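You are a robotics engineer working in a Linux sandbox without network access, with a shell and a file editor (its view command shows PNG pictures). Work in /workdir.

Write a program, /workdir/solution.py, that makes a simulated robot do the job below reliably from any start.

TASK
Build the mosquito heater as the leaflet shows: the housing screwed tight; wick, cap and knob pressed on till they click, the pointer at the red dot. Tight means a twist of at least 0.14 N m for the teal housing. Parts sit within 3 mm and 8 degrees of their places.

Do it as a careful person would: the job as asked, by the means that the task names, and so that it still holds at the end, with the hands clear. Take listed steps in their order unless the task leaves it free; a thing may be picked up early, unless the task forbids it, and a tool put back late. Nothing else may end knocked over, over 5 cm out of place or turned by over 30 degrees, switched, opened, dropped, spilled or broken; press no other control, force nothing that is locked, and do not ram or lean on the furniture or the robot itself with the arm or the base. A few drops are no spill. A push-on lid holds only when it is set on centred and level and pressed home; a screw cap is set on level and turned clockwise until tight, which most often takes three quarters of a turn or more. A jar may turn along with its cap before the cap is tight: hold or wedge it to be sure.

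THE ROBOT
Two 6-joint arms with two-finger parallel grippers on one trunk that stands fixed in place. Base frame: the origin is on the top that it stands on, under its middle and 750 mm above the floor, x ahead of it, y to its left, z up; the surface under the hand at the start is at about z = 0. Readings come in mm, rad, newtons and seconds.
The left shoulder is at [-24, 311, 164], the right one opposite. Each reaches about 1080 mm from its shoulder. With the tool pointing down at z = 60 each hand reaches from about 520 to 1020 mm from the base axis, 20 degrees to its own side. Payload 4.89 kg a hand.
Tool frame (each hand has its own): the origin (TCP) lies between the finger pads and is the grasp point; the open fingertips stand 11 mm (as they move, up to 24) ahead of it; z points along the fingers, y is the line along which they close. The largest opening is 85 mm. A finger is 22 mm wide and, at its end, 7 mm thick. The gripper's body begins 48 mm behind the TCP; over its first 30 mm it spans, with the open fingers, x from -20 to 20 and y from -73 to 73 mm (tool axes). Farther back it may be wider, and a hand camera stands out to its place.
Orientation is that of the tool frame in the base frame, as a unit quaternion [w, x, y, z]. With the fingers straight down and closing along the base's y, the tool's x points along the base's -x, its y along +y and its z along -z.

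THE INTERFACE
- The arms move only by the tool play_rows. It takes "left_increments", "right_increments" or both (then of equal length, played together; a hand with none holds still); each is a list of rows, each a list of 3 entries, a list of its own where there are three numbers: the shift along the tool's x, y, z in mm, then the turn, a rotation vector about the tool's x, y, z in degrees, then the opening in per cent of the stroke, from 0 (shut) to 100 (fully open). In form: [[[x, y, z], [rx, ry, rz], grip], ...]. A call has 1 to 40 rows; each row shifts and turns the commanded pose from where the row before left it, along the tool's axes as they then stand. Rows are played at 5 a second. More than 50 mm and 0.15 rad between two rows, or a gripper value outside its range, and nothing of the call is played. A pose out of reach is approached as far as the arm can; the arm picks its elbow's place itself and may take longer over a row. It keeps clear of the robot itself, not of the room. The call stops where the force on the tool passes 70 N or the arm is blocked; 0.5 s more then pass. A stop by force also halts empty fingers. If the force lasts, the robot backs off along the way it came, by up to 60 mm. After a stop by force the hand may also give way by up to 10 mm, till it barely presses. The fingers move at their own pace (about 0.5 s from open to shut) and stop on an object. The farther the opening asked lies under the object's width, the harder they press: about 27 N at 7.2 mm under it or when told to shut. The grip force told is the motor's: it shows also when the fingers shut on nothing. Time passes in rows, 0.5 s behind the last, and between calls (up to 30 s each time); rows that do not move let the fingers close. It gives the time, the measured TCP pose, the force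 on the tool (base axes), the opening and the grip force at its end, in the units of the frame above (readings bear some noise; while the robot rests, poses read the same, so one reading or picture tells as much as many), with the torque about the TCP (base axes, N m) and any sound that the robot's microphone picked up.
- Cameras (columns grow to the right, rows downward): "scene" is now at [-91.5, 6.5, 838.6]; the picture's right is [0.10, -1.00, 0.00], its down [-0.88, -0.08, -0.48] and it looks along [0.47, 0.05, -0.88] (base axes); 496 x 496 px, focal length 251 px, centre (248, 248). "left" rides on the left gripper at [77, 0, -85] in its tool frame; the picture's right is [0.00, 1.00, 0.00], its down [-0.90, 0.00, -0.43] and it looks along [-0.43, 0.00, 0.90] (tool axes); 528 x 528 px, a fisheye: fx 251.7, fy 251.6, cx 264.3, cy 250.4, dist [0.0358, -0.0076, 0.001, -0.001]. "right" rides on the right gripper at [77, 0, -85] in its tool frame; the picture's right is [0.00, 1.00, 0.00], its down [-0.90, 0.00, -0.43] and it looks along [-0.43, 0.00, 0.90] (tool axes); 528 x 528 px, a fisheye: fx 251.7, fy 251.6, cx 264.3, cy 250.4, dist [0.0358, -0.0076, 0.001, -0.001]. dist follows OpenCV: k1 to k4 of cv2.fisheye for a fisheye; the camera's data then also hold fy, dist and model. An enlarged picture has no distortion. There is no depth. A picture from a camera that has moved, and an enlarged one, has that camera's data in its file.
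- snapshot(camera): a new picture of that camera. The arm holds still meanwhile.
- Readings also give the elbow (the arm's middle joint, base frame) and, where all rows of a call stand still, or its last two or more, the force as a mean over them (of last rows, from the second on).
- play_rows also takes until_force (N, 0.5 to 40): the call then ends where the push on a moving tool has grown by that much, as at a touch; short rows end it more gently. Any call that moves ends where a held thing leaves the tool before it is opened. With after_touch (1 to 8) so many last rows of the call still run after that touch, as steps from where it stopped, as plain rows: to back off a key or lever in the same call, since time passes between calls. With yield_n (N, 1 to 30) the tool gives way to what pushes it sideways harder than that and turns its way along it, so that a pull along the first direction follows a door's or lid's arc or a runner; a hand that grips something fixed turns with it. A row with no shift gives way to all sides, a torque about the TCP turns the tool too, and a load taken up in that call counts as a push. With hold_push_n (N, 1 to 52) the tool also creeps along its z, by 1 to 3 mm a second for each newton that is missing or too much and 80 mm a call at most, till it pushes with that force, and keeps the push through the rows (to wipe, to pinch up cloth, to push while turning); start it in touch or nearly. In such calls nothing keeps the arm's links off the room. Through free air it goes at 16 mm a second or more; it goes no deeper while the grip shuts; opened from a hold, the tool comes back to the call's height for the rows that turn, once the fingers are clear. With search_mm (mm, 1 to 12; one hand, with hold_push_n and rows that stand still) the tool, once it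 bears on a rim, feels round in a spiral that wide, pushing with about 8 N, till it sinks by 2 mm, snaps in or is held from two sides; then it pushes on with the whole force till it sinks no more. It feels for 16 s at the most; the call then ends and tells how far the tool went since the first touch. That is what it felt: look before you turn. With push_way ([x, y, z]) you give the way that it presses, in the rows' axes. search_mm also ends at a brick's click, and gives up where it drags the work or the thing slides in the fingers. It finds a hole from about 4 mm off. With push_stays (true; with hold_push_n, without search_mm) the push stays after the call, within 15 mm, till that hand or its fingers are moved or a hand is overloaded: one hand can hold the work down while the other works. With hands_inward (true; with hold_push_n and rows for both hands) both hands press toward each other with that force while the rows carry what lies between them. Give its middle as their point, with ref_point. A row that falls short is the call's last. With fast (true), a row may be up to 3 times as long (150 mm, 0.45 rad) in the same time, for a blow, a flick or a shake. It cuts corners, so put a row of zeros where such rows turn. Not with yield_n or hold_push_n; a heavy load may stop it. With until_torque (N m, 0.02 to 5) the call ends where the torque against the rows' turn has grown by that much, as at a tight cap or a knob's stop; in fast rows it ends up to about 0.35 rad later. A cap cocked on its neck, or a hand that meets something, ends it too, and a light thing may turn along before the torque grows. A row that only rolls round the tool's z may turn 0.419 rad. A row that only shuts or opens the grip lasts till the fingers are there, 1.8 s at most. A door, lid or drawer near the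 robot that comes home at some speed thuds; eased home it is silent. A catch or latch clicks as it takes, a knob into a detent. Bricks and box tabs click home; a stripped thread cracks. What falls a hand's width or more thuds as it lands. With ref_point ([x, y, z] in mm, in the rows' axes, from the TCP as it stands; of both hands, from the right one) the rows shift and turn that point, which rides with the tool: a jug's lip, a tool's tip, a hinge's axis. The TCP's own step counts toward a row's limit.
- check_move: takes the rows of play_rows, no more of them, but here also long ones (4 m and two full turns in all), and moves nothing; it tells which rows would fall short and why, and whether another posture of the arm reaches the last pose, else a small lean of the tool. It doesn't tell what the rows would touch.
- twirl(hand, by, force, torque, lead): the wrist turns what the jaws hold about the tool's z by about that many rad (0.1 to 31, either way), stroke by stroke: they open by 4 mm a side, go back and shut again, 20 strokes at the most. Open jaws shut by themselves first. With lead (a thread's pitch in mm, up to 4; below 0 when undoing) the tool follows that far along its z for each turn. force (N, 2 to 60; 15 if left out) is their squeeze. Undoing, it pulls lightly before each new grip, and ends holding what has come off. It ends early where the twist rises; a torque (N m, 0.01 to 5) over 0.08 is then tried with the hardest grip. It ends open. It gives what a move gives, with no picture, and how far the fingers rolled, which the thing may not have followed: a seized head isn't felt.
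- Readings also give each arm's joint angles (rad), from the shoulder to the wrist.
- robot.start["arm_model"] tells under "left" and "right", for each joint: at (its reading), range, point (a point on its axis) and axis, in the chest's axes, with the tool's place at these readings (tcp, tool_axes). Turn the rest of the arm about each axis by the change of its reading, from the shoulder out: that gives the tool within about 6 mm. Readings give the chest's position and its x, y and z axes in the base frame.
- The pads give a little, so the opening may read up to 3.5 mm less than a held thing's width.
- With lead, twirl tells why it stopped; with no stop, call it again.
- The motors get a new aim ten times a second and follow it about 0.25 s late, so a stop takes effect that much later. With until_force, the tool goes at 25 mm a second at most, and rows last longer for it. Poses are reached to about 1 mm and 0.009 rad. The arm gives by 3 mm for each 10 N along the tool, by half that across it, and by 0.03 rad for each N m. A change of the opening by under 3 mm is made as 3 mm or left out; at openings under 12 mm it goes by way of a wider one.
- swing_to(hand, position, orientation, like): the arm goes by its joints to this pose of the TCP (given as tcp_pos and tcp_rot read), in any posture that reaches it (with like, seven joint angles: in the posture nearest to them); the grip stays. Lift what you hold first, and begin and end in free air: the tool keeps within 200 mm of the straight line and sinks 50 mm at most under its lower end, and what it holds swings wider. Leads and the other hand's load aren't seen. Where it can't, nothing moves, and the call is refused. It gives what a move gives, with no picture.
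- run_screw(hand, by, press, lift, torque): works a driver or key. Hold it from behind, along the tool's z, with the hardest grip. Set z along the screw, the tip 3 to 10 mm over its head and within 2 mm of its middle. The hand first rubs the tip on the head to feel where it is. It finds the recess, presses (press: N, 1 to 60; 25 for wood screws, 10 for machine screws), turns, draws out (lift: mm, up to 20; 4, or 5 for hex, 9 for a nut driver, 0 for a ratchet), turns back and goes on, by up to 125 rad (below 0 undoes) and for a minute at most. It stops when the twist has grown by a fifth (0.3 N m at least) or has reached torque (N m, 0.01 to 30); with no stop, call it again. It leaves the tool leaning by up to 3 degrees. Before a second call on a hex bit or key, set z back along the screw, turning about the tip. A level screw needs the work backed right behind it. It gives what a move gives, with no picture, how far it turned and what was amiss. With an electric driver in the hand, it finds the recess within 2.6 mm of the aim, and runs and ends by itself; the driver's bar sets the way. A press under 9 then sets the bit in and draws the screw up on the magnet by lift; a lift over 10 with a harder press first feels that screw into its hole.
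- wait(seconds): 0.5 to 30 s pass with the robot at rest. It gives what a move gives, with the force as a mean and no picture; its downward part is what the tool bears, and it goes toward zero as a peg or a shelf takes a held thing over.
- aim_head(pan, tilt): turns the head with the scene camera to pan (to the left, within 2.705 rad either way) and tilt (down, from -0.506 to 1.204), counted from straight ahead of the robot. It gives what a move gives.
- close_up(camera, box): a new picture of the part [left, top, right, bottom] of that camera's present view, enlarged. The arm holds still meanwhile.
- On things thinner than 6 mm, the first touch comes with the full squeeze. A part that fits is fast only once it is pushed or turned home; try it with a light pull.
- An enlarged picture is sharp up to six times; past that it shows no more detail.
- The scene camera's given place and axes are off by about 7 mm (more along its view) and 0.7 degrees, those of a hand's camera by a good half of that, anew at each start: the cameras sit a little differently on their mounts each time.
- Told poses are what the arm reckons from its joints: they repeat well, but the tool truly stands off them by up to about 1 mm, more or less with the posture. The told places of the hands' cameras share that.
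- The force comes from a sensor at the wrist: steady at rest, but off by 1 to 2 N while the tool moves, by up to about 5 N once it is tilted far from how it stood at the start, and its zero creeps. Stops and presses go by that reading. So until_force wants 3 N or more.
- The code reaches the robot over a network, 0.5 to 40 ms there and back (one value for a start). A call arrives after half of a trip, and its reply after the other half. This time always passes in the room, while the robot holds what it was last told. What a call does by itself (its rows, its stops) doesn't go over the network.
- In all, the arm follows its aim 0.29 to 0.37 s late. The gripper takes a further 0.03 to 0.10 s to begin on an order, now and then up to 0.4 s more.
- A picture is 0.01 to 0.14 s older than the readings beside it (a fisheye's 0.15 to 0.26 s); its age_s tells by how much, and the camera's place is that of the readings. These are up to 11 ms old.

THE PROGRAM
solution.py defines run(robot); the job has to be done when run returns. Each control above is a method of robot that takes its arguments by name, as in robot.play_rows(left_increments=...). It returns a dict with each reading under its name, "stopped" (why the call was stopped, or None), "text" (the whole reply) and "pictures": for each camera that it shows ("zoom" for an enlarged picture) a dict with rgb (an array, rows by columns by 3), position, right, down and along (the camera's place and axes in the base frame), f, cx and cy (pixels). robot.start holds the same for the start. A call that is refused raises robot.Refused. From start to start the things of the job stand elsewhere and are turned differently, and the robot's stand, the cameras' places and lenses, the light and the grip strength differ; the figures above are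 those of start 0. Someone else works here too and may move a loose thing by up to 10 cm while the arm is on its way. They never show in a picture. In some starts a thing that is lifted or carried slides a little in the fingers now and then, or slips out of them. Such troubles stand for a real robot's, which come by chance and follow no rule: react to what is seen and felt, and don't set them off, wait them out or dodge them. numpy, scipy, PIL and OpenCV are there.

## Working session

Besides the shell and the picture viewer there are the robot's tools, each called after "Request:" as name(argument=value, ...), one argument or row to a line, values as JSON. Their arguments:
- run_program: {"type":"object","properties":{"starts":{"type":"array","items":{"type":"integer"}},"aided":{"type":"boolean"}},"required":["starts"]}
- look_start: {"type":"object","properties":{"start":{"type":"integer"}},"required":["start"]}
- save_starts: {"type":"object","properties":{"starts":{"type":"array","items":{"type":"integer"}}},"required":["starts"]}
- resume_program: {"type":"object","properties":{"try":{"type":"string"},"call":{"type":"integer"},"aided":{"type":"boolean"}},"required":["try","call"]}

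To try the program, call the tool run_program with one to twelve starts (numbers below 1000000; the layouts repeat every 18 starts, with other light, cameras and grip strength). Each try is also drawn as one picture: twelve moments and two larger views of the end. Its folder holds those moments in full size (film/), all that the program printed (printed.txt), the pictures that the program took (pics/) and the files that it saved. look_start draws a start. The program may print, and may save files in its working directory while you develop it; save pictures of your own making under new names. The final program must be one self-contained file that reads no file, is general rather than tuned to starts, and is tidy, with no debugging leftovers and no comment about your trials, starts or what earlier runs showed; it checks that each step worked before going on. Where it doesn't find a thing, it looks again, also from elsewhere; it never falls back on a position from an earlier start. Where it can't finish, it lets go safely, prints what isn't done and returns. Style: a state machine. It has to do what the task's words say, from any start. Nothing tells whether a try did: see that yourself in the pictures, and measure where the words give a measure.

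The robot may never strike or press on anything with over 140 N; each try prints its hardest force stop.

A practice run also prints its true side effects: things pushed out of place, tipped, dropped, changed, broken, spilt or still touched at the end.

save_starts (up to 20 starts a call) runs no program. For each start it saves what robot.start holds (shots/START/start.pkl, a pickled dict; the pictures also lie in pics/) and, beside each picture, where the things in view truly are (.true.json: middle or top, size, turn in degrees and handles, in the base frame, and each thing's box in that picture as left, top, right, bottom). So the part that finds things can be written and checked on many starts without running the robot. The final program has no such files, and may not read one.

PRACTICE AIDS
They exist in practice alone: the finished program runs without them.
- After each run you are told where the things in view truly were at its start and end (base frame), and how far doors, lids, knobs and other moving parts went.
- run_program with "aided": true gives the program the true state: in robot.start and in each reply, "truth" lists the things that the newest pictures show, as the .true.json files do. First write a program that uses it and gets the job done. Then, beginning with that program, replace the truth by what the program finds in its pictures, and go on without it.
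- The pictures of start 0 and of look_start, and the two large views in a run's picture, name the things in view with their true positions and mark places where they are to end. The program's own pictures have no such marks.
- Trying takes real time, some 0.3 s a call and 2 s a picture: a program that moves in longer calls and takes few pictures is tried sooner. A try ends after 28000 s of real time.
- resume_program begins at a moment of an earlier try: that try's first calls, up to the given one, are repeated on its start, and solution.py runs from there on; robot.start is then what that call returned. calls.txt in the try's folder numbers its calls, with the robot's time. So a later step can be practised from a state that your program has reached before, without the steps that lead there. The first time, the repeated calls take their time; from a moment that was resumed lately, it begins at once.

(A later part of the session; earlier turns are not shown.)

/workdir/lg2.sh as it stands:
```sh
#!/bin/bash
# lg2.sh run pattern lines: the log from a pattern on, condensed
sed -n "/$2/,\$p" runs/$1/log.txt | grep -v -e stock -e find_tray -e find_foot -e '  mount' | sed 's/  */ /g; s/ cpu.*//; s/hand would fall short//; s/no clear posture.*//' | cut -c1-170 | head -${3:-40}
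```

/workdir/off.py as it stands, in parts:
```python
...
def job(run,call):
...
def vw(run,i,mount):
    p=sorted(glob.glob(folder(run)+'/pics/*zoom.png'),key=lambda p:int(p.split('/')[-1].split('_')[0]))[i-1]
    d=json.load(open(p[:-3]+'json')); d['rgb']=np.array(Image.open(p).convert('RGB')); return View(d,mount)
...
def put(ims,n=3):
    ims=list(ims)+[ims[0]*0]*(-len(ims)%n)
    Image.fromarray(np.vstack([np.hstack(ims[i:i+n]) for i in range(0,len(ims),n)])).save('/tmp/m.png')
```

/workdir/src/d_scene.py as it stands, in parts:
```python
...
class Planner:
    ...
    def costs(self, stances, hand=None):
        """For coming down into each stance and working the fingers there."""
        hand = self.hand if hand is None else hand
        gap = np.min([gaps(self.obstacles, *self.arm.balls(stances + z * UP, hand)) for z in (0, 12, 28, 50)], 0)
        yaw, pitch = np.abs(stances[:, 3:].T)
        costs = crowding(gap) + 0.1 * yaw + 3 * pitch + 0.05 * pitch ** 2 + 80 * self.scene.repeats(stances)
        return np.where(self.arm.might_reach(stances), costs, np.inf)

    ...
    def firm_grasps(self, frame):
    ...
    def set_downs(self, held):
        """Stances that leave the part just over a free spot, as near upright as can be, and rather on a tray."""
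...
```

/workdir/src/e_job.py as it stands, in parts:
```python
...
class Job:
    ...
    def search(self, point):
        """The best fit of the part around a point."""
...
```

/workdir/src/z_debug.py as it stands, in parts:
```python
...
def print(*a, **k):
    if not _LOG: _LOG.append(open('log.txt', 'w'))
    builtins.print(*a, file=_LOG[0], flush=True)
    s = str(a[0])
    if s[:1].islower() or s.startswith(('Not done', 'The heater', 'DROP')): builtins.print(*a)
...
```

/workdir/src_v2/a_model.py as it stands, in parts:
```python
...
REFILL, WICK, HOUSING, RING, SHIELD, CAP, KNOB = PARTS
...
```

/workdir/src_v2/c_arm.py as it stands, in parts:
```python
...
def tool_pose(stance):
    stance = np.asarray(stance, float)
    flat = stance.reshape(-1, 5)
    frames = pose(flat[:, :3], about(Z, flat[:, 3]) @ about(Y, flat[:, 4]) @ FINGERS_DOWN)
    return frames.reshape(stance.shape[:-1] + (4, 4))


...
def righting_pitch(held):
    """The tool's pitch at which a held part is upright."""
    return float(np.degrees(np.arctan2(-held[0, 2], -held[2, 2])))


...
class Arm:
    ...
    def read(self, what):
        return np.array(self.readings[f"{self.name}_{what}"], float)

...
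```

```bash
cd /workdir; grep -h bare runs/029*/log.txt | cut -c1-250 | head -4; ./lg2.sh 029_start0 "DROP shield" 32; echo; ./lg2.sh 029_start6 "DROP wick" 110
```

```text
  v9 bare [[220.0, 290.0], [255.0, 325.0]]
  v10 bare [[220.0, -360.0], [220.0, -325.0]]
  v9 bare [[185.0, 325.0], [220.0, 290.0], [220.0, 325.0], [220.0, 360.0], [255.0, 325.0]]
  v10 bare [[220.0, -360.0], [220.0, -325.0]]
DROP shield 90 [113.78 -7.29 113.85] from 14
shield, carry: left by the test hook
RECOVER shield left call 463 t 1019
FIND shield left call 465 t 1022
 v139 loose shield [ 26.37 142.77 5. ] lean 0.0 hd 0.0/0.0 s 0.12/0.33
 v139 loose shield [ 29.15 142.42 23. ] lean 180.0 hd 180.0/0.0 s 0.11/0.33
 v139 loose shield [ 29.02 142.39 23. ] lean 180.0 hd 180.0/0.0 s 0.11/0.34
 v140 loose shield [155.59 55.48 8.16] lean 90.5 hd 47.8/-131.9 s 0.51/0.59
 v140 loose shield [148.43 38.54 16.6 ] lean 88.8 hd -131.8/49.6 s 0.32/0.46
 v140 loose shield [144.22 41.69 8. ] lean 89.5 hd -132.2/48.1 s 0.32/0.45
 v141 loose shield [ 23.2 145.07 23. ] lean 180.0 hd 180.0/0.0 s 0.11/0.28
 v141 loose shield [ 26.11 142.47 5. ] lean 0.0 hd 0.0/180.0 s 0.12/0.28
 v141 loose shield [ 26.1 142.49 5. ] lean 0.0 hd 0.0/180.0 s 0.13/0.28
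 v143 loose shield [ -2.7 166.49 12.74] lean 53.7 hd 3.4/166.4 s 0.51/0.51
 v143 loose shield [ -7.66 164.62 23. ] lean 180.0 hd 180.0/0.0 s 0.18/0.35
 v143 loose shield [-14.88 172.04 23.98] lean 127.5 hd -176.8/-6.6 s 0.39/0.50
 v144 loose shield [ 13.23 147.91 25.4 ] lean 89.2 hd 52.0/52.0 s 0.57/0.78
 v144 loose shield [ 23.08 162.77 21.51] lean 90.0 hd -163.8/-128.7 s 0.43/0.71
 v144 loose shield [ 25.51 160.94 25.63] lean 90.8 hd -128.0/-128.0 s 0.44/0.71
 v145 loose shield [ 15.9 149.59 23. ] lean 180.0 hd 180.0/0.0 s 0.17/0.25
 v145 loose shield [ 19.69 146.99 5. ] lean 0.0 hd 0.0/180.0 s 0.17/0.34
 v145 loose shield [ 19.69 146.99 5. ] lean 0.0 hd 0.0/180.0 s 0.17/0.33
 v147 loose shield [-38.01 -87.95 0. ] lean 0.0 hd 0.0/0.0 s 0.74/0.91
 v147 loose shield [-37.86 -88.01 18. ] lean 180.0 hd 180.0/0.0 s 0.70/0.94
 v147 loose shield [-37.86 -88. 18. ] lean 180.0 hd 180.0/0.0 s 0.70/0.93
APPROACH shield left call 482 t 1056
 #485 l [7.3, -130.6, 270.5] F [-0.7, -1.2, 1.7] Tz 0.06 w 37.2 0.1 left hand out of reach, approached as far as the arm can: row 9 (row 9: the arm would meet the robot's
 hover True [-42.08 -92.8 32.53 50. -30. ] 772 102
 v148 loose shield [-38.62 -88.04 0. ] lean 0.0 hd 0.0/0.0 s 0.77/0.89
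GRASP shield left call 486 t 1067
 #487 l [7.6, -130.7, 270.4] F [-0.4, -1.4, 1.6] Tz 0.07 w 37.2 0.0 7.0 left hand out of reach, approached as far as the arm can: row 1 (row 1: the arm would meet the rob
 #488 l [7.6, -130.7, 270.4] F [-0.5, -1.2, 1.5] Tz 0.07 w 37.2 0.1 7.0 left hand out of reach, approached as far as the arm can: row 1 (row 1: the arm would meet the rob

DROP wick 90 [123.25 68.57 7.5 ] from 18
wick, carry: left by the test hook
RECOVER wick right call 72 t 136
FIND wick right call 74 t 140
 v24 loose wick [140.57 64.48 -0.59] lean 17.3 hd 1.2/155.7 s 0.35/0.59
 v25 loose wick [155.35 55.89 -0.7 ] lean 84.3 hd 150.1/150.1 s 0.54/0.87
 v25 loose wick [91.16 92.75 6.96] lean 85.3 hd 149.8/-30.2 s 0.22/0.55
 v25 loose wick [87.23 94.88 11.04] lean 100.8 hd -29.8/-29.7 s 0.25/0.67
APPROACH wick right call 80 t 150
CHANGE_ARM wick right call 80 t 150
CALIBRATE wick left call 82 t 165
FIND wick left call 97 t 186
 v32 loose wick [ 158.56 -144.65 8. ] lean 0.0 hd 0.0/0.0 s 0.12/0.29
 v33 loose wick [158.42 57.52 2.91] lean 85.1 hd 150.0/150.2 s 0.54/0.95
 v33 loose wick [89.95 96.48 11.69] lean 92.7 hd -30.1/-30.1 s 0.25/0.65
 v33 loose wick [89.6 96.79 10.99] lean 94.6 hd -30.0/-29.8 s 0.24/0.65
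APPROACH wick left call 103 t 195
 #105 check: 6 left : row 5, 6 (row 5: the arm would meet the robot's body; short by 28.0 mm and 0.0 rad; 
 #106 check: 6 left : row 5, 6 (row 5: the arm would meet the robot's body; short by 13.0 mm and 0.087 rad; 
 #107 check: 7 left : row 6, 7 (row 6: the arm would meet the robot's body; short by 13.0 mm and 0.087 rad; 
 #108 check: 7 left : row 6, 7 (row 6: the arm would meet the robot's body; short by 50.0 mm and 0.0 rad; another posture of the arm reaches the
 #109 check: 6 left : row 5, 6 (row 5: the arm would meet the robot's body; short by 23.0 mm and 0.175 rad; another posture of the arm reaches t
 #110 check: 7 left : row 6, 7 (row 6: the arm would meet the robot's body; short by 23.0 mm and 0.175 rad; another posture of the arm reaches t
 hover True [ 96.96 92.75 26.51 -29.82 -7.5 ] 4210 19
 v34 loose wick [157.71 57.56 2.38] lean 85.0 hd 150.1/150.2 s 0.59/0.93
GRASP wick left call 113 t 229
CARRY wick left call 117 t 237
 v35 held [66.99 0.06 30.71] d [ 0.23 0.2 -1.57] tilt 78.9 s 0.52/0.89 at [-31.62 -44.76 23.87]
 hover False [ 96.25 92.77 26.1 -29.82 -7.5 ] inf 0
SET_DOWN wick left call 118 t 237
 hover True [ 192.69 -309. 28.47 -30. -11.1 ] 2299 19
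 #121 l [191.1, -310.5, 25.6] F [0.9, -0.4, -0.2] Tz 0.02 w 6.8 36.8 4.0 stopped in row 17 (left hand): touch
RECOVER wick left call 123 t 253
FIND wick left call 125 t 257
 v37 loose wick [ 239.55 -341.21 4.82] lean 9.5 hd -0.7/73.0 s 0.26/0.58
 v38 loose wick [ 253.46 -348.31 1.17] lean 84.9 hd 153.7/153.4 s 0.57/0.97
 v38 loose wick [ 182.47 -313.33 5.05] lean 90.7 hd -25.8/-25.9 s 0.25/0.61
 v38 loose wick [ 182.79 -312.79 9.47] lean 94.9 hd -26.3/-26.5 s 0.27/0.66
APPROACH wick left call 131 t 261
CHANGE_ARM wick left call 131 t 261
FIND wick right call 133 t 276
CHANGE_ARM wick right call 133 t 276
FIND wick left call 135 t 286
 v40 loose wick [ 236.93 -340.47 4.05] lean 9.1 hd -0.3/61.9 s 0.25/0.58
 v41 loose wick [ 253.45 -348.43 2.12] lean 85.1 hd 153.6/153.5 s 0.59/0.98
 v41 loose wick [ 183.27 -314.19 3.54] lean 85.9 hd 154.6/-25.3 s 0.24/0.58
 v41 loose wick [ 182.83 -313. 10.3 ] lean 94.3 hd -26.4/-26.4 s 0.25/0.68
APPROACH wick left call 141 t 292
 hover True [ 190.07 -316.8 25.75 153.48 7.5 ] 4361 4
 v42 loose wick [ 254.5 -348.61 2.8 ] lean 85.1 hd 153.6/153.5 s 0.57/0.96
GRASP wick left call 145 t 306
CARRY wick left call 149 t 314
 v43 held [-67.42 0.2 31.74] d [ 0.08 0.29 -0.26] tilt -77.9 s 0.40/0.87 at [-129.22 361.18 23.31]
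 hover False [ 191.12 -316.97 26.4 153.48 7.5 ] inf 0
SET_DOWN wick left call 150 t 314
 hover True [ 191.65 -308.96 28.53 150. 12.09] 2315 16
 #153 l [190.5, -309.9, 25.7] F [1.0, -0.9, 0.3] Tz 0.02 w 6.8 37.0 4.0 stopped in row 17 (left hand): touch
RECOVER wick left call 155 t 325
FIND wick left call 157 t 328
 v45 loose wick [ 238.37 -337.58 2.44] lean 10.7 hd -0.4/67.6 s 0.25/0.58
 v46 loose wick [ 144.01 -191.69 12.1 ] lean 90.0 hd -125.2/-116.0 s 0.35/0.58
 v46 loose wick [ 108.5 -264.38 12.5 ] lean 90.0 hd 60.7/60.7 s 0.13/0.45
 v46 loose wick [ 114.84 -268.27 11.36] lean 87.3 hd -118.6/66.3 s 0.15/0.60
 v48 loose wick [ 67.93 -168.22 8. ] lean 0.0 hd 0.0/0.0 s 0.17/0.32
 v49 loose wick [ 122.21 -255.63 4.76] lean 90.3 hd -76.9/103.1 s 0.29/0.51
 v49 loose wick [ 106.53 -178.44 14.29] lean 95.8 hd -78.0/-79.1 s 0.10/0.22
 v49 loose wick [ 103.96 -178.47 4.35] lean 89.7 hd 103.1/-76.9 s 0.09/0.19
 v51 loose wick [ 151.93 -137.84 8. ] lean 0.0 hd 0.0/0.0 s 0.12/0.22
 v52 loose wick [ 53.22 140.49 7.5 ] lean 90.0 hd 176.5/176.5 s 0.24/0.33
 v52 loose wick [-21.14 148.34 4.04] lean 85.4 hd 176.7/-1.7 s 0.06/0.21
 v52 loose wick [-22.53 150.19 0.75] lean 85.1 hd 176.5/-1.8 s 0.06/0.24
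 v54 loose wick [ 46.62 172.06 8. ] lean 0.0 hd 0.0/0.0 s 0.14/0.33
 v55 loose wick [-28.43 157.08 2.19] lean 88.7 hd 55.9/55.1 s 0.32/0.44
 v55 loose wick [ 26.71 214.1 6.96] lean 87.1 hd 55.8/-122.0 s 0.19/0.36
 v55 loose wick [ 21.25 219.94 5.26] lean 97.6 hd -126.0/-125.2 s 0.13/0.24
 v57 loose wick [ 111.89 -178.63 2.15] lean 13.4 hd 1.2/126.1 s 0.36/0.65
 v58 loose wick [ 31.09 -207.21 6.69] lean 90.0 hd 30.2/20.2 s 0.30/0.40
 v58 loose wick [ 105.38 -179.91 15.04] lean 97.9 hd -153.9/-154.1 s 0.10/0.12
 v58 loose wick [ 106.17 -181.25 8.84] lean 95.4 hd -156.7/-153.6 s 0.08/0.12
 v60 loose wick [98.31 5.73 27. ] lean 0.0 hd 0.0/0.0 s 0.15/0.37
 v61 loose wick [150.68 -11.27 38.03] lean 94.1 hd -5.7/176.6 s 0.32/0.54
 v61 loose wick [ 72.05 -13.04 24.87] lean 82.6 hd 176.9/-0.8 s 0.19/0.38
 v61 loose wick [ 71.24 -11.61 26.31] lean 81.3 hd 176.5/0.7 s 0.20/0.27
 v63 loose wick [ 90.3 -283.57 8. ] lean 0.0 hd 0.0/0.0 s 0.17/0.35
 v64 loose wick [ 135.02 -158.54 12.5 ] lean 90.0 hd -106.0/-106.0 s 0.29/0.50
 v64 loose wick [ 115.71 -236.6 18.01] lean 91.8 hd 73.2/72.3 s 0.10/0.38
 v64 loose wick [ 115.68 -236.59 17.41] lean 91.4 hd 73.0/72.6 s 0.10/0.36
 v66 loose wick [162.28 257.12 8.56] lean 17.7 hd 1.6/-51.6 s 0.26/0.65
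 v67 loose wick [ 99.21 211.36 16.63] lean 102.1 hd -177.2/-3.7 s 0.24/0.49
 v67 loose wick [181.8 223.53 12.35] lean 91.8 hd -163.6/-166.3 s 0.03/0.23
 v67 loose wick [175.12 209.9 3.65] lean 80.5 hd 5.2/173.9 s 0.02/0.25
 v69 loose wick [ 29.96 -242.99 8. ] lean 0.0 hd 0.0/0.0 s 0.22/0.41
 v70 loose wick [ 43.28 -118.26 5.98] lean 90.0 hd -29.8/-34.1 s 0.27/0.45
 v70 loose wick [ 108.07 -162.89 18.62] lean 96.1 hd 143.6/141.4 s 0.10/0.18
 v70 loose wick [ 109.53 -161.4 14. ] lean 95.8 hd 144.1/142.4 s 0.08/0.20
 v72 loose wick [ 109.31 -161.01 11.89] lean 8.7 hd 0.3/157.9 s 0.22/0.40
 v73 loose wick [-47.67 68.71 8.97] lean 96.3 hd 71.6/-106.7 s 0.37/0.48
 v73 loose wick [-68.45 -8.97 8.56] lean 89.0 hd -107.6/74.8 s 0.14/0.36
 v73 loose wick [-70.97 -6.79 -5.08] lean 79.1 hd -108.2/72.8 s 0.15/0.31
APPROACH wick left call 208 t 448
 hover True [ 102.59 -165.89 81.9 30. 0. ] 8 104
 v74 loose wick [ 116.99 -176.63 2.11] lean 10.9 hd 0.9/124.8 s 0.17/0.40
wick, approach: it is not where it was seen
RECOVER wick left call 212 t 477
FIND wick left call 214 t 481
 v76 loose wick [ 67.73 -168.88 8. ] lean 0.0 hd 0.0/0.0 s 0.17/0.32
 v77 loose wick [ 124.46 -254.86 6.97] lean 90.0 hd -80.5/104.0 s 0.27/0.50
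 v77 loose wick [ 103.84 -178.79 12.68] lean 88.4 hd 98.8/-81.1 s 0.11/0.32
 v77 loose wick [ 105.44 -178.09 11.38] lean 96.3 hd -76.6/-78.3 s 0.10/0.23
 v79 loose wick [ 156.77 -126.13 8. ] lean 0.0 hd 0.0/0.0 s 0.12/0.22
```

```bash
cd /workdir && cat > lg3.sh <<'E'
#!/bin/bash
# lg3.sh run pattern lines: condensed log without weak fits
./lg2.sh "$1" "$2" 100000 | python3 -c "
import sys,re
n=0
for l in sys.stdin:
    m=re.search(r'loose .* s (\S+)/(\S+)',l)
    if m and (float(m[1])<0.3 or float(m[2])<0.7): continue
    if l.startswith(('RECOVER','GRASP','CARRY')): continue
    if 'check:' in l:
        n+=1
        if n>1: continue
    else: n=0
    print(l.rstrip()[:130])
" | head -${3:-40}
E
chmod +x lg3.sh; ./lg3.sh 029_start1 "DROP knob" 70; echo; ./lg3.sh 029_start7 "DROP refill" 36
```

```text
DROP knob 90 [ 142.48 -206.95 18.85] from 34
knob, carry: left by the test hook
FIND knob left call 739 t 1417
 v202 loose knob [ 183.1 -235.51 16. ] lean 180.0 hd 180.0/0.0 s 0.47/0.92
 v202 loose knob [ 183.1 -235.51 16. ] lean 180.0 hd 180.0/0.0 s 0.47/0.92
 v204 loose knob [ 183.16 -235.43 16. ] lean 180.0 hd 180.0/0.0 s 0.46/0.93
 v214 loose knob [ 182.46 -234.93 16. ] lean 180.0 hd 180.0/0.0 s 0.62/0.99
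 v214 loose knob [ 182.47 -234.93 16. ] lean 180.0 hd 180.0/0.0 s 0.62/0.99
APPROACH knob left call 762 t 1450
 hover True [ 182.46 -234.93 27.6 180. 0. ] 4751 21
 v215 loose knob [ 183.02 -235.68 16. ] lean 180.0 hd 180.0/0.0 s 0.57/0.99
 v216 held [ 8.12 -0.15 6.65] d [ 8.29 -0.13 -5.15] tilt 152.2 s 0.64/1.00 at [-79.37 202.38 41.15]
 hover False [ 183.02 -235.68 27.6 180. 0. ] inf 0
SET_DOWN knob left call 771 t 1475
 hover True [ 37.73 -222.9 32.95 0. -27.83] 3266 181
 #774 l [38.8, -222.9, 35.5] F [-1.0, -1.1, 0.4] Tz 0.05 w 26.0 25.4 4.0 stopped in row 14 (left hand): touch
FIND knob left call 778 t 1493
 v218 loose knob [ 47.61 -227.48 21. ] lean 180.0 hd 180.0/0.0 s 0.59/0.97
 v218 loose knob [ 47.6 -227.47 21. ] lean 180.0 hd 180.0/0.0 s 0.59/0.97
APPROACH knob left call 783 t 1497
 hover True [ 47.6 -227.47 32.6 0. 0. ] 4725 58
 v219 loose knob [ 47.11 -227.02 21. ] lean 180.0 hd 180.0/0.0 s 0.61/0.99
 v220 held [ 8.48 -0.13 6.24] d [ 8.76 -0.14 -5.06] tilt 152.2 s 0.66/0.94 at [ 40. 208.52 46.19]
 hover False [ 47.11 -227.02 32.6 0. 0. ] inf 0
SET_DOWN knob left call 792 t 1523
 hover True [ 86.8 -226.04 32.95 0. -27.79] 3266 181
 #795 l [88.5, -225.3, 34.4] F [-0.5, -0.2, 0.3] Tz -0.02 w 26.9 25.6 4.0 stopped in row 14 (left hand): touch
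FIND knob left call 799 t 1537
 v222 loose knob [ 98.14 -226.27 21. ] lean 180.0 hd 180.0/0.0 s 0.56/0.88
 v222 loose knob [ 98.14 -226.27 21. ] lean 180.0 hd 180.0/0.0 s 0.56/0.89
APPROACH knob left call 804 t 1541
 hover True [ 98.14 -226.27 32.6 0. 0. ] 4725 48
 v223 loose knob [ 97.77 -226.11 21. ] lean 180.0 hd 180.0/0.0 s 0.61/0.99
 v224 held [ 8.65 -0.11 6.79] d [ 9.11 -0.09 -5.02] tilt 152.4 s 0.63/1.00 at [-10.22 201.27 45.9 ]
 hover False [ 97.77 -226.11 32.6 0. 0. ] inf 0
SET_DOWN knob left call 813 t 1568
 hover True [ 44.88 -183.78 32.97 60. -27.57] 3271 182
 #816 l [45.9, -183.8, 35.3] F [-0.4, -0.1, 0.1] Tz -0.02 w 26.0 25.8 4.0 stopped in row 14 (left hand): touch
FIND knob left call 820 t 1582
 v226 loose knob [ 48.63 -176.34 21. ] lean 180.0 hd 180.0/0.0 s 0.56/0.99
 v226 loose knob [ 48.63 -176.34 21. ] lean 180.0 hd 180.0/0.0 s 0.56/0.99
APPROACH knob left call 825 t 1588
 hover True [ 48.63 -176.34 32.6 0. 0. ] 4725 59
 v227 loose knob [ 48.56 -176.09 21. ] lean 180.0 hd 180.0/0.0 s 0.63/0.99
 v228 held [ 9.08 -0.22 7.02] d [ 8.85 -0.22 -4.88] tilt 152.7 s 0.66/0.95 at [ 45.2 157.24 45.56]
 hover False [ 48.56 -176.09 32.6 0. 0. ] inf 0
SET_DOWN knob left call 834 t 1612
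 hover True [ 56.04 -184.2 32.98 120. -27.35] 3275 181
 #837 l [57.2, -183.8, 35.2] F [-1.0, 0.0, -0.3] Tz -0.04 w 27.5 25.5 4.0 stopped in row 14 (left hand): touch
FIND knob left call 841 t 1628
 v230 loose knob [ 50.67 -174.97 21. ] lean 180.0 hd 180.0/0.0 s 0.57/1.00
 v230 loose knob [ 50.67 -174.98 21. ] lean 180.0 hd 180.0/0.0 s 0.57/1.00
APPROACH knob left call 846 t 1635
 hover True [ 50.67 -174.97 32.6 0. 0. ] 4725 59
 v231 loose knob [ 50.52 -174.96 21. ] lean 180.0 hd 180.0/0.0 s 0.63/1.00
 v232 held [ 8.91 -0.24 7.54] d [ 8.62 -0.22 -4.96] tilt 152.8 s 0.61/0.96 at [ 43.54 156.61 45.34]
 hover False [ 50.52 -174.96 32.6 0. 0. ] inf 0
SET_DOWN knob left call 855 t 1658
 hover True [ 93.88 -186.74 32.98 60. -27.22] 3273 183
 #858 l [95.0, -186.3, 35.5] F [-0.5, 0.9, 0.8] Tz -0.07 w 25.6 25.6 4.0 stopped in row 14 (left hand): touch
FIND knob left call 862 t 1672
 v234 loose knob [ 103.42 -178.93 21. ] lean 180.0 hd 180.0/0.0 s 0.47/0.89
 v234 loose knob [ 103.42 -178.92 21. ] lean 180.0 hd 180.0/0.0 s 0.47/0.91
APPROACH knob left call 867 t 1678
 hover True [ 103.42 -178.93 32.6 0. 0. ] 4725 48
 v235 loose knob [ 102.98 -178.82 21. ] lean 180.0 hd 180.0/0.0 s 0.62/1.00
 v236 held [ 8.81 -0.18 6.01] d [ 8.93 -0.16 -5.19] tilt 152.3 s 0.67/0.96 at [ -9.44 153.43 46.32]
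 hover False [ 102.98 -178.82 32.6 0. 0. ] inf 0
SET_DOWN knob left call 876 t 1701
 hover True [ 103.84 -210.62 32.96 120. -27.71] 3278 181

DROP refill 90 [81.72 86.39 20.2 ] from 34
 #43 r [77.2, 98.0, 113.3] F [-1.0, 2.7, -4.4] Tz -0.08 w 48.8 0.2
refill, carry: left by the test hook
 #44 r [77.2, 98.0, 113.3] F [-0.9, 2.5, -4.4] Tz -0.07 w 48.8 0.1
FIND refill right call 45 t 93
 v16 loose refill [45.22 46.88 20.2 ] lean 90.0 hd 126.9/126.9 s 0.50/0.86
APPROACH refill right call 51 t 99
 hover True [43.18 80.38 41.84 36.94 30. ] 5482 8
 v17 loose refill [44.8 46.36 19.64] lean 89.7 hd 125.4/126.8 s 0.55/0.98
refill, grasp: it is no longer between the fingers
FIND refill right call 60 t 120
 v20 loose refill [39.17 51.27 17.88] lean 91.1 hd -48.8/131.8 s 0.54/0.96
APPROACH refill right call 66 t 124
 hover True [ 29.8 80.44 41.47 -138.19 -15. ] 5546 8
 v21 loose refill [40.61 50.34 19.97] lean 91.0 hd -48.8/131.9 s 0.52/0.86
 v21 held [ 6.17 -28. 26.49] d [0. 0. 0.] tilt 168.1 s 0.52/0.86 at [ 82.53 -27.47 110.07]
 hover False [ 31.21 79.49 43.6 -138.19 -15. ] inf 0
SET_DOWN refill right call 74 t 149
 hover True [ 3.21 229.64 54.71 -30. 0. ] 3113 54
 #77 r [4.7, 230.7, 52.2] F [0.4, -0.3, 0.6] Tz 0.02 w 55.6 30.4 4.0 stopped in row 16 (right hand): touch
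FIND refill right call 81 t 168
 v27 loose refill [ 24.45 249.32 24.62] lean 89.9 hd -119.5/-119.5 s 0.61/0.93
APPROACH refill right call 96 t 190
 hover True [ 5.43 227.91 49.65 -29.52 0. ] 5286 24
 v28 loose refill [ 24.57 249.36 25.21] lean 90.0 hd -121.6/-119.7 s 0.44/0.85
 v28 held [ 5.96 -28. 24.96] d [0. 0. 0.] tilt 91.9 s 0.44/0.85 at [ 95.01 -227.3 45.31]
 hover False [ 5.48 228. 50.21 -29.52 0. ] inf 0
SET_DOWN refill right call 104 t 210
 hover True [ 3.67 229.04 53.17 -30. 0. ] 3126 50
 #107 r [4.8, 230.4, 50.2] F [-0.3, -0.1, 0.7] Tz 0.02 w 55.9 31.8 4.0 stopped in row 17 (right hand): touch
FIND refill right call 111 t 225
 v35 loose refill [ 23.47 250.47 24.43] lean 89.9 hd -113.2/-120.2 s 0.60/0.94
APPROACH refill right call 127 t 244
 hover True [ 4.21 229.28 49.48 -30.17 0. ] 5276 24
 v36 loose refill [ 23.61 250.02 25.45] lean 90.0 hd -98.0/-120.3 s 0.46/0.89
 v36 held [ 6.2 -28. 25.73] d [0. 0. 0.] tilt 89.5 s 0.46/0.89 at [ 96.07 -227.48 44.45]
```

```bash
cd /workdir && ./lg3.sh 029_start4 "DROP cap" 40; echo; ./lg3.sh 029_start9 "DROP shield" 60; echo; ./lg3.sh 029_start11 "DROP wick" 36;  grep -A3 "#485" runs/029_start0/log.txt | head -1 | cut -c1-500; grep -B3 "steps farther" runs/029_start0/log.txt | head -4 | cut -c1-300
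```

```text
DROP cap 0 [ 95.05 -37.05 39. ] from 30
cap, carry: left by the test hook
FIND cap left call 418 t 864
 v111 loose cap [150.78 -50.1 52.81] lean 85.3 hd 160.1/160.1 s 0.48/0.83
 v111 loose cap [121.71 -41.68 50.7 ] lean 93.5 hd -20.6/-20.9 s 0.41/0.79
 v111 loose cap [121.79 -41.57 50.95] lean 93.5 hd -20.0/-20.9 s 0.40/0.79
 v115 loose cap [ 173.3 -256.85 30.14] lean 91.8 hd 1.0/-178.7 s 0.60/0.81
 v119 loose cap [ 7.58 129.46 27.24] lean 74.9 hd 84.1/84.2 s 0.51/0.80
 v119 loose cap [ 3.82 161.04 32.66] lean 105.7 hd -95.9/-95.8 s 0.43/0.75
 v123 loose cap [ 88.48 -16.6 46.17] lean 80.4 hd -22.2/-19.9 s 0.59/0.83
 v123 loose cap [108.5 -28.11 56.98] lean 90.7 hd 156.9/160.1 s 0.37/0.76
 v123 loose cap [113.84 -32.03 54.07] lean 99.6 hd 157.8/160.2 s 0.39/0.81
 v127 loose cap [ 83.17 -50.58 56.99] lean 89.1 hd -20.4/-19.9 s 0.60/0.83
 v127 loose cap [111.67 -60.04 54.43] lean 91.3 hd 160.1/160.9 s 0.41/0.72
 v127 loose cap [111.4 -60.48 56.71] lean 91.5 hd 159.8/160.4 s 0.41/0.72
 v131 loose cap [ 79.64 -303.11 35.47] lean 91.5 hd 91.6/91.3 s 0.52/0.72
 v131 loose cap [ 72.6 -303.23 37.07] lean 91.5 hd 91.6/91.3 s 0.53/0.70
 v139 loose cap [ 51.57 -14.05 29.1 ] lean 90.0 hd -20.8/-20.8 s 0.41/0.84
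 v139 loose cap [ 78.67 -24.42 31.35] lean 94.0 hd 160.9/159.3 s 0.41/0.73
 v139 loose cap [ 78.68 -24.43 28.7 ] lean 94.2 hd 159.3/159.0 s 0.44/0.73
 v142 loose cap [103.45 -83.97 24.41] lean 55.4 hd -9.6/69.8 s 0.37/0.74
 v142 loose cap [112.45 -59.53 38.75] lean 125.2 hd 170.6/-110.3 s 0.36/0.76
 v143 loose cap [ 11.25 -179.55 27.02] lean 87.0 hd -177.3/-178.7 s 0.53/0.73
 v143 loose cap [ -16.09 -180.97 31.21] lean 92.9 hd 1.5/1.3 s 0.48/0.71
 v143 loose cap [ -16.23 -180.52 28.56] lean 93.0 hd 2.7/1.3 s 0.47/0.72
 v144 loose cap [105.53 -64.83 48.93] lean 125.4 hd 172.3/-106.4 s 0.39/0.73
APPROACH cap left call 473 t 989
 hover True [ 95.23 -61.33 94.96 70.1 0. ] 3907 24
cap, approach: it is not where it was seen
FIND cap left call 479 t 1017
 v148 loose cap [ 76.26 -23.94 27.99] lean 90.1 hd -20.4/159.1 s 0.47/0.86
 v160 loose cap [ 88.5 -17.05 46.58] lean 80.6 hd -22.1/-19.9 s 0.57/0.83
 v160 loose cap [108.51 -28.83 55.39] lean 90.3 hd 152.8/159.2 s 0.34/0.72
 v160 loose cap [113.93 -33.54 51.49] lean 98.7 hd 157.7/162.0 s 0.45/0.83
 v161 loose cap [ 90.25 -30.64 35.38] lean 78.7 hd 47.1/-22.4 s 0.35/0.73
 v164 loose cap [ 83.7 -49.9 53.36] lean 89.2 hd -20.4/-19.9 s 0.60/0.81
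 v164 loose cap [111.91 -60.06 53.1 ] lean 90.0 hd 160.0/160.0 s 0.41/0.75
 v164 loose cap [111.87 -60.16 53.78] lean 90.8 hd 159.6/160.1 s 0.40/0.70
 v168 loose cap [ 73.42 -275.62 38.92] lean 88.5 hd -89.1/-88.7 s 0.44/0.71
 v168 loose cap [ 73.45 -303.13 38.95] lean 91.5 hd 90.8/91.3 s 0.53/0.72

DROP shield 90 [ 96.61 -54.76 38.85] from 6
shield, carry: left by the test hook
FIND shield left call 272 t 520
 v86 loose shield [110.69 -19.98 35.21] lean 96.1 hd -7.9/169.7 s 0.60/0.84
APPROACH shield left call 296 t 594
 hover True [ 97.73 -41.1 51.35 259.65 45. ] 4524 4
 v87 loose shield [116.05 -15.47 34.29] lean 84.8 hd 165.8/169.2 s 0.51/0.81
shield, approach: it is not where it was seen
FIND shield left call 302 t 622
 v98 loose shield [ 11.83 168.21 17.35] lean 90.0 hd -132.1/47.9 s 0.56/0.74
 v98 loose shield [ 24.79 177.37 15.41] lean 90.4 hd -132.0/-126.6 s 0.37/0.70
 v106 loose shield [101.71 -71.71 40.25] lean 93.4 hd -12.1/169.4 s 0.61/0.71
 v114 loose shield [143.21 236.47 23.53] lean 106.2 hd 166.9/-13.2 s 0.66/0.81
 v118 loose shield [111.95 64.61 14.31] lean 90.3 hd 143.3/-37.4 s 0.53/0.71
 v122 loose shield [100.49 -79.5 34.49] lean 94.1 hd -15.3/166.2 s 0.51/0.71
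APPROACH shield left call 358 t 772
 hover True [162.48 231.94 37.27 166.75 -15. ] 3912 5
shield, approach: it is not where it was seen
FIND shield left call 364 t 795
CHANGE_ARM shield left call 364 t 795
FIND shield right call 366 t 808
 v143 loose shield [109.73 -33.87 41.82] lean 91.2 hd -10.7/169.3 s 0.62/0.83
 v147 loose shield [ 53.26 328.13 12.47] lean 88.2 hd 78.6/78.6 s 0.47/0.72
 v156 loose shield [-12.88 154.28 12.19] lean 66.4 hd -10.1/-102.8 s 0.63/0.78
 v159 loose shield [110.18 -28.62 38.85] lean 90.0 hd 46.9/46.9 s 0.54/0.72
APPROACH shield right call 421 t 937
CHANGE_ARM shield right call 421 t 937
FIND shield left call 424 t 966
CHANGE_ARM shield left call 424 t 966
FIND shield right call 426 t 975
 v179 loose shield [109.42 -35.34 36.12] lean 91.3 hd -10.8/169.2 s 0.62/0.86
APPROACH shield right call 456 t 1046
 hover True [ 98.29 -45.69 59.28 -100.8 15. ] 4147 4
 v180 loose shield [109.37 -39.33 31.56] lean 87.9 hd 168.6/168.9 s 0.58/0.84
 #462 r [98.7, -50.4, 57.9] F [-0.1, 0.0, 1.2] Tz 0.0 w 25.2 0.0 7.0 stopped in row 9 (right hand): touch
 #463 r [99.5, -50.5, 57.0] F [-1.9, -0.4, 5.5] Tz -0.04 w 25.2 0.0 7.0
shield, grasp: it is no longer between the fingers
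FIND shield right call 466 t 1072
shield, find: it is not to be seen
FIND shield right call 469 t 1094
 v195 loose shield [109.47 -36.87 42.64] lean 91.2 hd -10.6/169.4 s 0.62/0.84
 v203 loose shield [ 49.32 328.83 15.31] lean 89.3 hd 80.9/77.5 s 0.47/0.70
 v216 loose shield [-11.75 156.14 15.9 ] lean 66.2 hd -9.2/-102.8 s 0.61/0.74
APPROACH shield right call 524 t 1236
 hover True [ 98.36 -47.26 65.82 -280.63 -15. ] 4102 4
 v217 loose shield [110.79 -38.23 36.42] lean 86.3 hd 169.4/169.4 s 0.64/0.85
shield, grasp: it is no longer between the fingers
FIND shield right call 533 t 1265
 v232 loose shield [109.97 -35.13 34.02] lean 91.1 hd -10.7/169.3 s 0.62/0.84
APPROACH shield right call 558 t 1330
 hover True [ 98.86 -45.51 57.2 -280.69 -15. ] 4274 4
 v233 loose shield [111.4 -34.86 30.74] lean 85.9 hd 169.3/169.3 s 0.65/0.85
shield, grasp: it is no longer between the fingers
FIND shield right call 567 t 1360
 v248 loose shield [109.35 -37.28 41.57] lean 91.3 hd -10.7/169.3 s 0.61/0.84
 v260 loose shield [ 49.29 328.77 15.65] lean 89.6 hd 76.0/76.5 s 0.47/0.76
 v269 loose shield [-15.5 155.48 12.56] lean 66.4 hd -4.7/-101.9 s 0.61/0.76
APPROACH shield right call 623 t 1491
 hover True [ 98.23 -47.65 64.74 -100.69 15. ] 4237 4
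 v270 loose shield [109.14 -43.75 37.16] lean 87.5 hd 168.8/169.0 s 0.58/0.85

DROP wick 90 [110.28 85.42 7.5 ] from 18
wick, carry: left by the test hook
FIND wick right call 85 t 180
 v30 loose wick [145.78 68.1 13.63] lean 90.3 hd -32.9/147.2 s 0.40/0.87
 v48 loose wick [150.3 105.04 8.02] lean 92.2 hd -101.4/79.2 s 0.32/0.74
APPROACH wick right call 131 t 270
 hover True [119.98 84.69 32.27 -32.75 0. ] 5371 4
 v52 loose wick [146.44 62.1 10.77] lean 87.0 hd 146.2/144.8 s 0.54/0.92
wick, grasp: it is no longer between the fingers
 #139 r [121.7, 79.1, 34.0] F [0.7, 0.1, 0.9] Tz 0.01 w 0.0 30.6 stopped in row 3 (right hand): the held thing left the tool; the 
FIND wick right call 141 t 301
 v55 loose wick [144.18 68.32 1.72] lean 84.6 hd 145.5/145.6 s 0.54/0.97
APPROACH wick right call 147 t 306
CHANGE_ARM wick right call 147 t 306
CALIBRATE wick left call 149 t 324
FIND wick left call 164 t 345
 v74 loose wick [ 85.46 -162.38 0.93] lean 9.7 hd 0.2/150.0 s 0.43/0.71
APPROACH wick left call 189 t 412
 hover True [ 75.38 -156.57 82.41 -15. 0. ] 153 95
wick, approach: it is not where it was seen
FIND wick left call 195 t 439
 v86 loose wick [ 84.3 -160.67 2.95] lean 8.5 hd 0.1/153.0 s 0.42/0.72
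APPROACH wick left call 215 t 487
 hover True [ 75.27 -156.07 83.83 75. 0. ] 102 95
wick, approach: it is not where it was seen
FIND wick left call 221 t 513
APPROACH wick left call 241 t 563
 hover True [ 74.7 -155.73 85.41 30. 0. ] 89 95
wick, approach: it is not where it was seen
FIND wick left call 247 t 591
 v110 loose wick [ 84.47 -161.64 3.34] lean 9.0 hd 0.2/148.1 s 0.40/0.73
APPROACH wick left call 267 t 638
 hover True [ 75.33 -155.94 84.81 -60. 0. ] 108 95
wick, approach: it is not where it was seen
FIND wick left call 273 t 661
 v122 loose wick [ 83.35 -161.11 1.71] lean 7.6 hd 0.2/146.3 s 0.42/0.76
  #485 l [7.3, -130.6, 270.5] F [-0.7, -1.2, 1.7] Tz 0.06 w 37.2 0.1 left hand out of reach, approached as far as the arm can: row 9 (row 9: the arm would meet the robot's body; short by 19.0 mm and 0.122 rad)
GRASP shield left call 486 t 1067 cpu 368
  #487 l [7.6, -130.7, 270.4] F [-0.4, -1.4, 1.6] Tz 0.07 w 37.2 0.0 7.0 left hand out of reach, approached as far as the arm can: row 1 (row 1: the arm would meet the robot's body; short by 4.0 mm and 0.017 rad)
  #488 l [7.6, -130.7, 270.4] F [-0.5, -1.2, 1.5] Tz 0.07 w 37.2 0.1 7.0 left hand out of reach, approached as far as the arm can: row 1 (row 1: the arm would meet the robot's body; short by 5.0 mm and 0.0 rad)
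shield, grasp: row 1 steps farther than a row can; nothing movedException ignored on flushing sys.stdout:
BrokenPipeError: [Errno 32] Broken pipe
```

```bash
cd /workdir && cat > /tmp/t1.py <<'E'
exec(open('off.py').read())
R='029_start1'
j=job(R,783)
ims=[]
for i in (218,219,220):
    v=vw(R,i,j.arm.mount); ims.append((255*(v.rgb/255)**.6).astype(np.uint8))
R='029_start9'; j=job(R,272)
for i in (84,88,92):
    v=vw(R,i,j.arm.mount); ims.append((255*(v.rgb/255)**.8).astype(np.uint8))
put(ims,3)
j=job('029_start1',783); pl=j.planner; f=j.scene.loose[KNOB]
S=pl.firm_grasps(f); c=pl.costs(S)
for p in (0,-32,32,-45,45):
    k=np.flatnonzero(S[:,4]==p); held=np.linalg.inv(tool_pose(S[k[0]]))@f
    s,cc=pl.set_downs(held)
    print(p,c[k].min(),S[k[0]],righting_pitch(held),cc.min(),s[cc.argmin()])
E
python3 /tmp/t1.py
```

```text
0 125.44000000000018 [  47.6  -227.47   32.6     0.      0.  ] -180.0 3100.0 [  48.26 -223.61   33.8     0.      0.  ]
-32 276.9089492677439 [  40.82 -227.47   33.3     0.    -32.  ] 148.00000000000003 3251.0153884352762 [  41.47 -223.61   34.5     0.    -32.  ]
32 278.4089492677439 [  54.38 -227.47   33.3     0.     32.  ] -148.0 3251.0153884352762 [  56.18 -199.14   34.5     0.     32.  ]
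-45 367.87208511739226 [  38.55 -227.47   31.75    0.    -45.  ] 135.0 3144.92299167695 [  43.44 -139.67   31.16   30.     45.  ]
45 385.87208511739226 [  56.65 -227.47   31.75    0.     45.  ] -135.0 3082.9239968902657 [  43.44 -139.67   31.16  210.    -45.  ]
```

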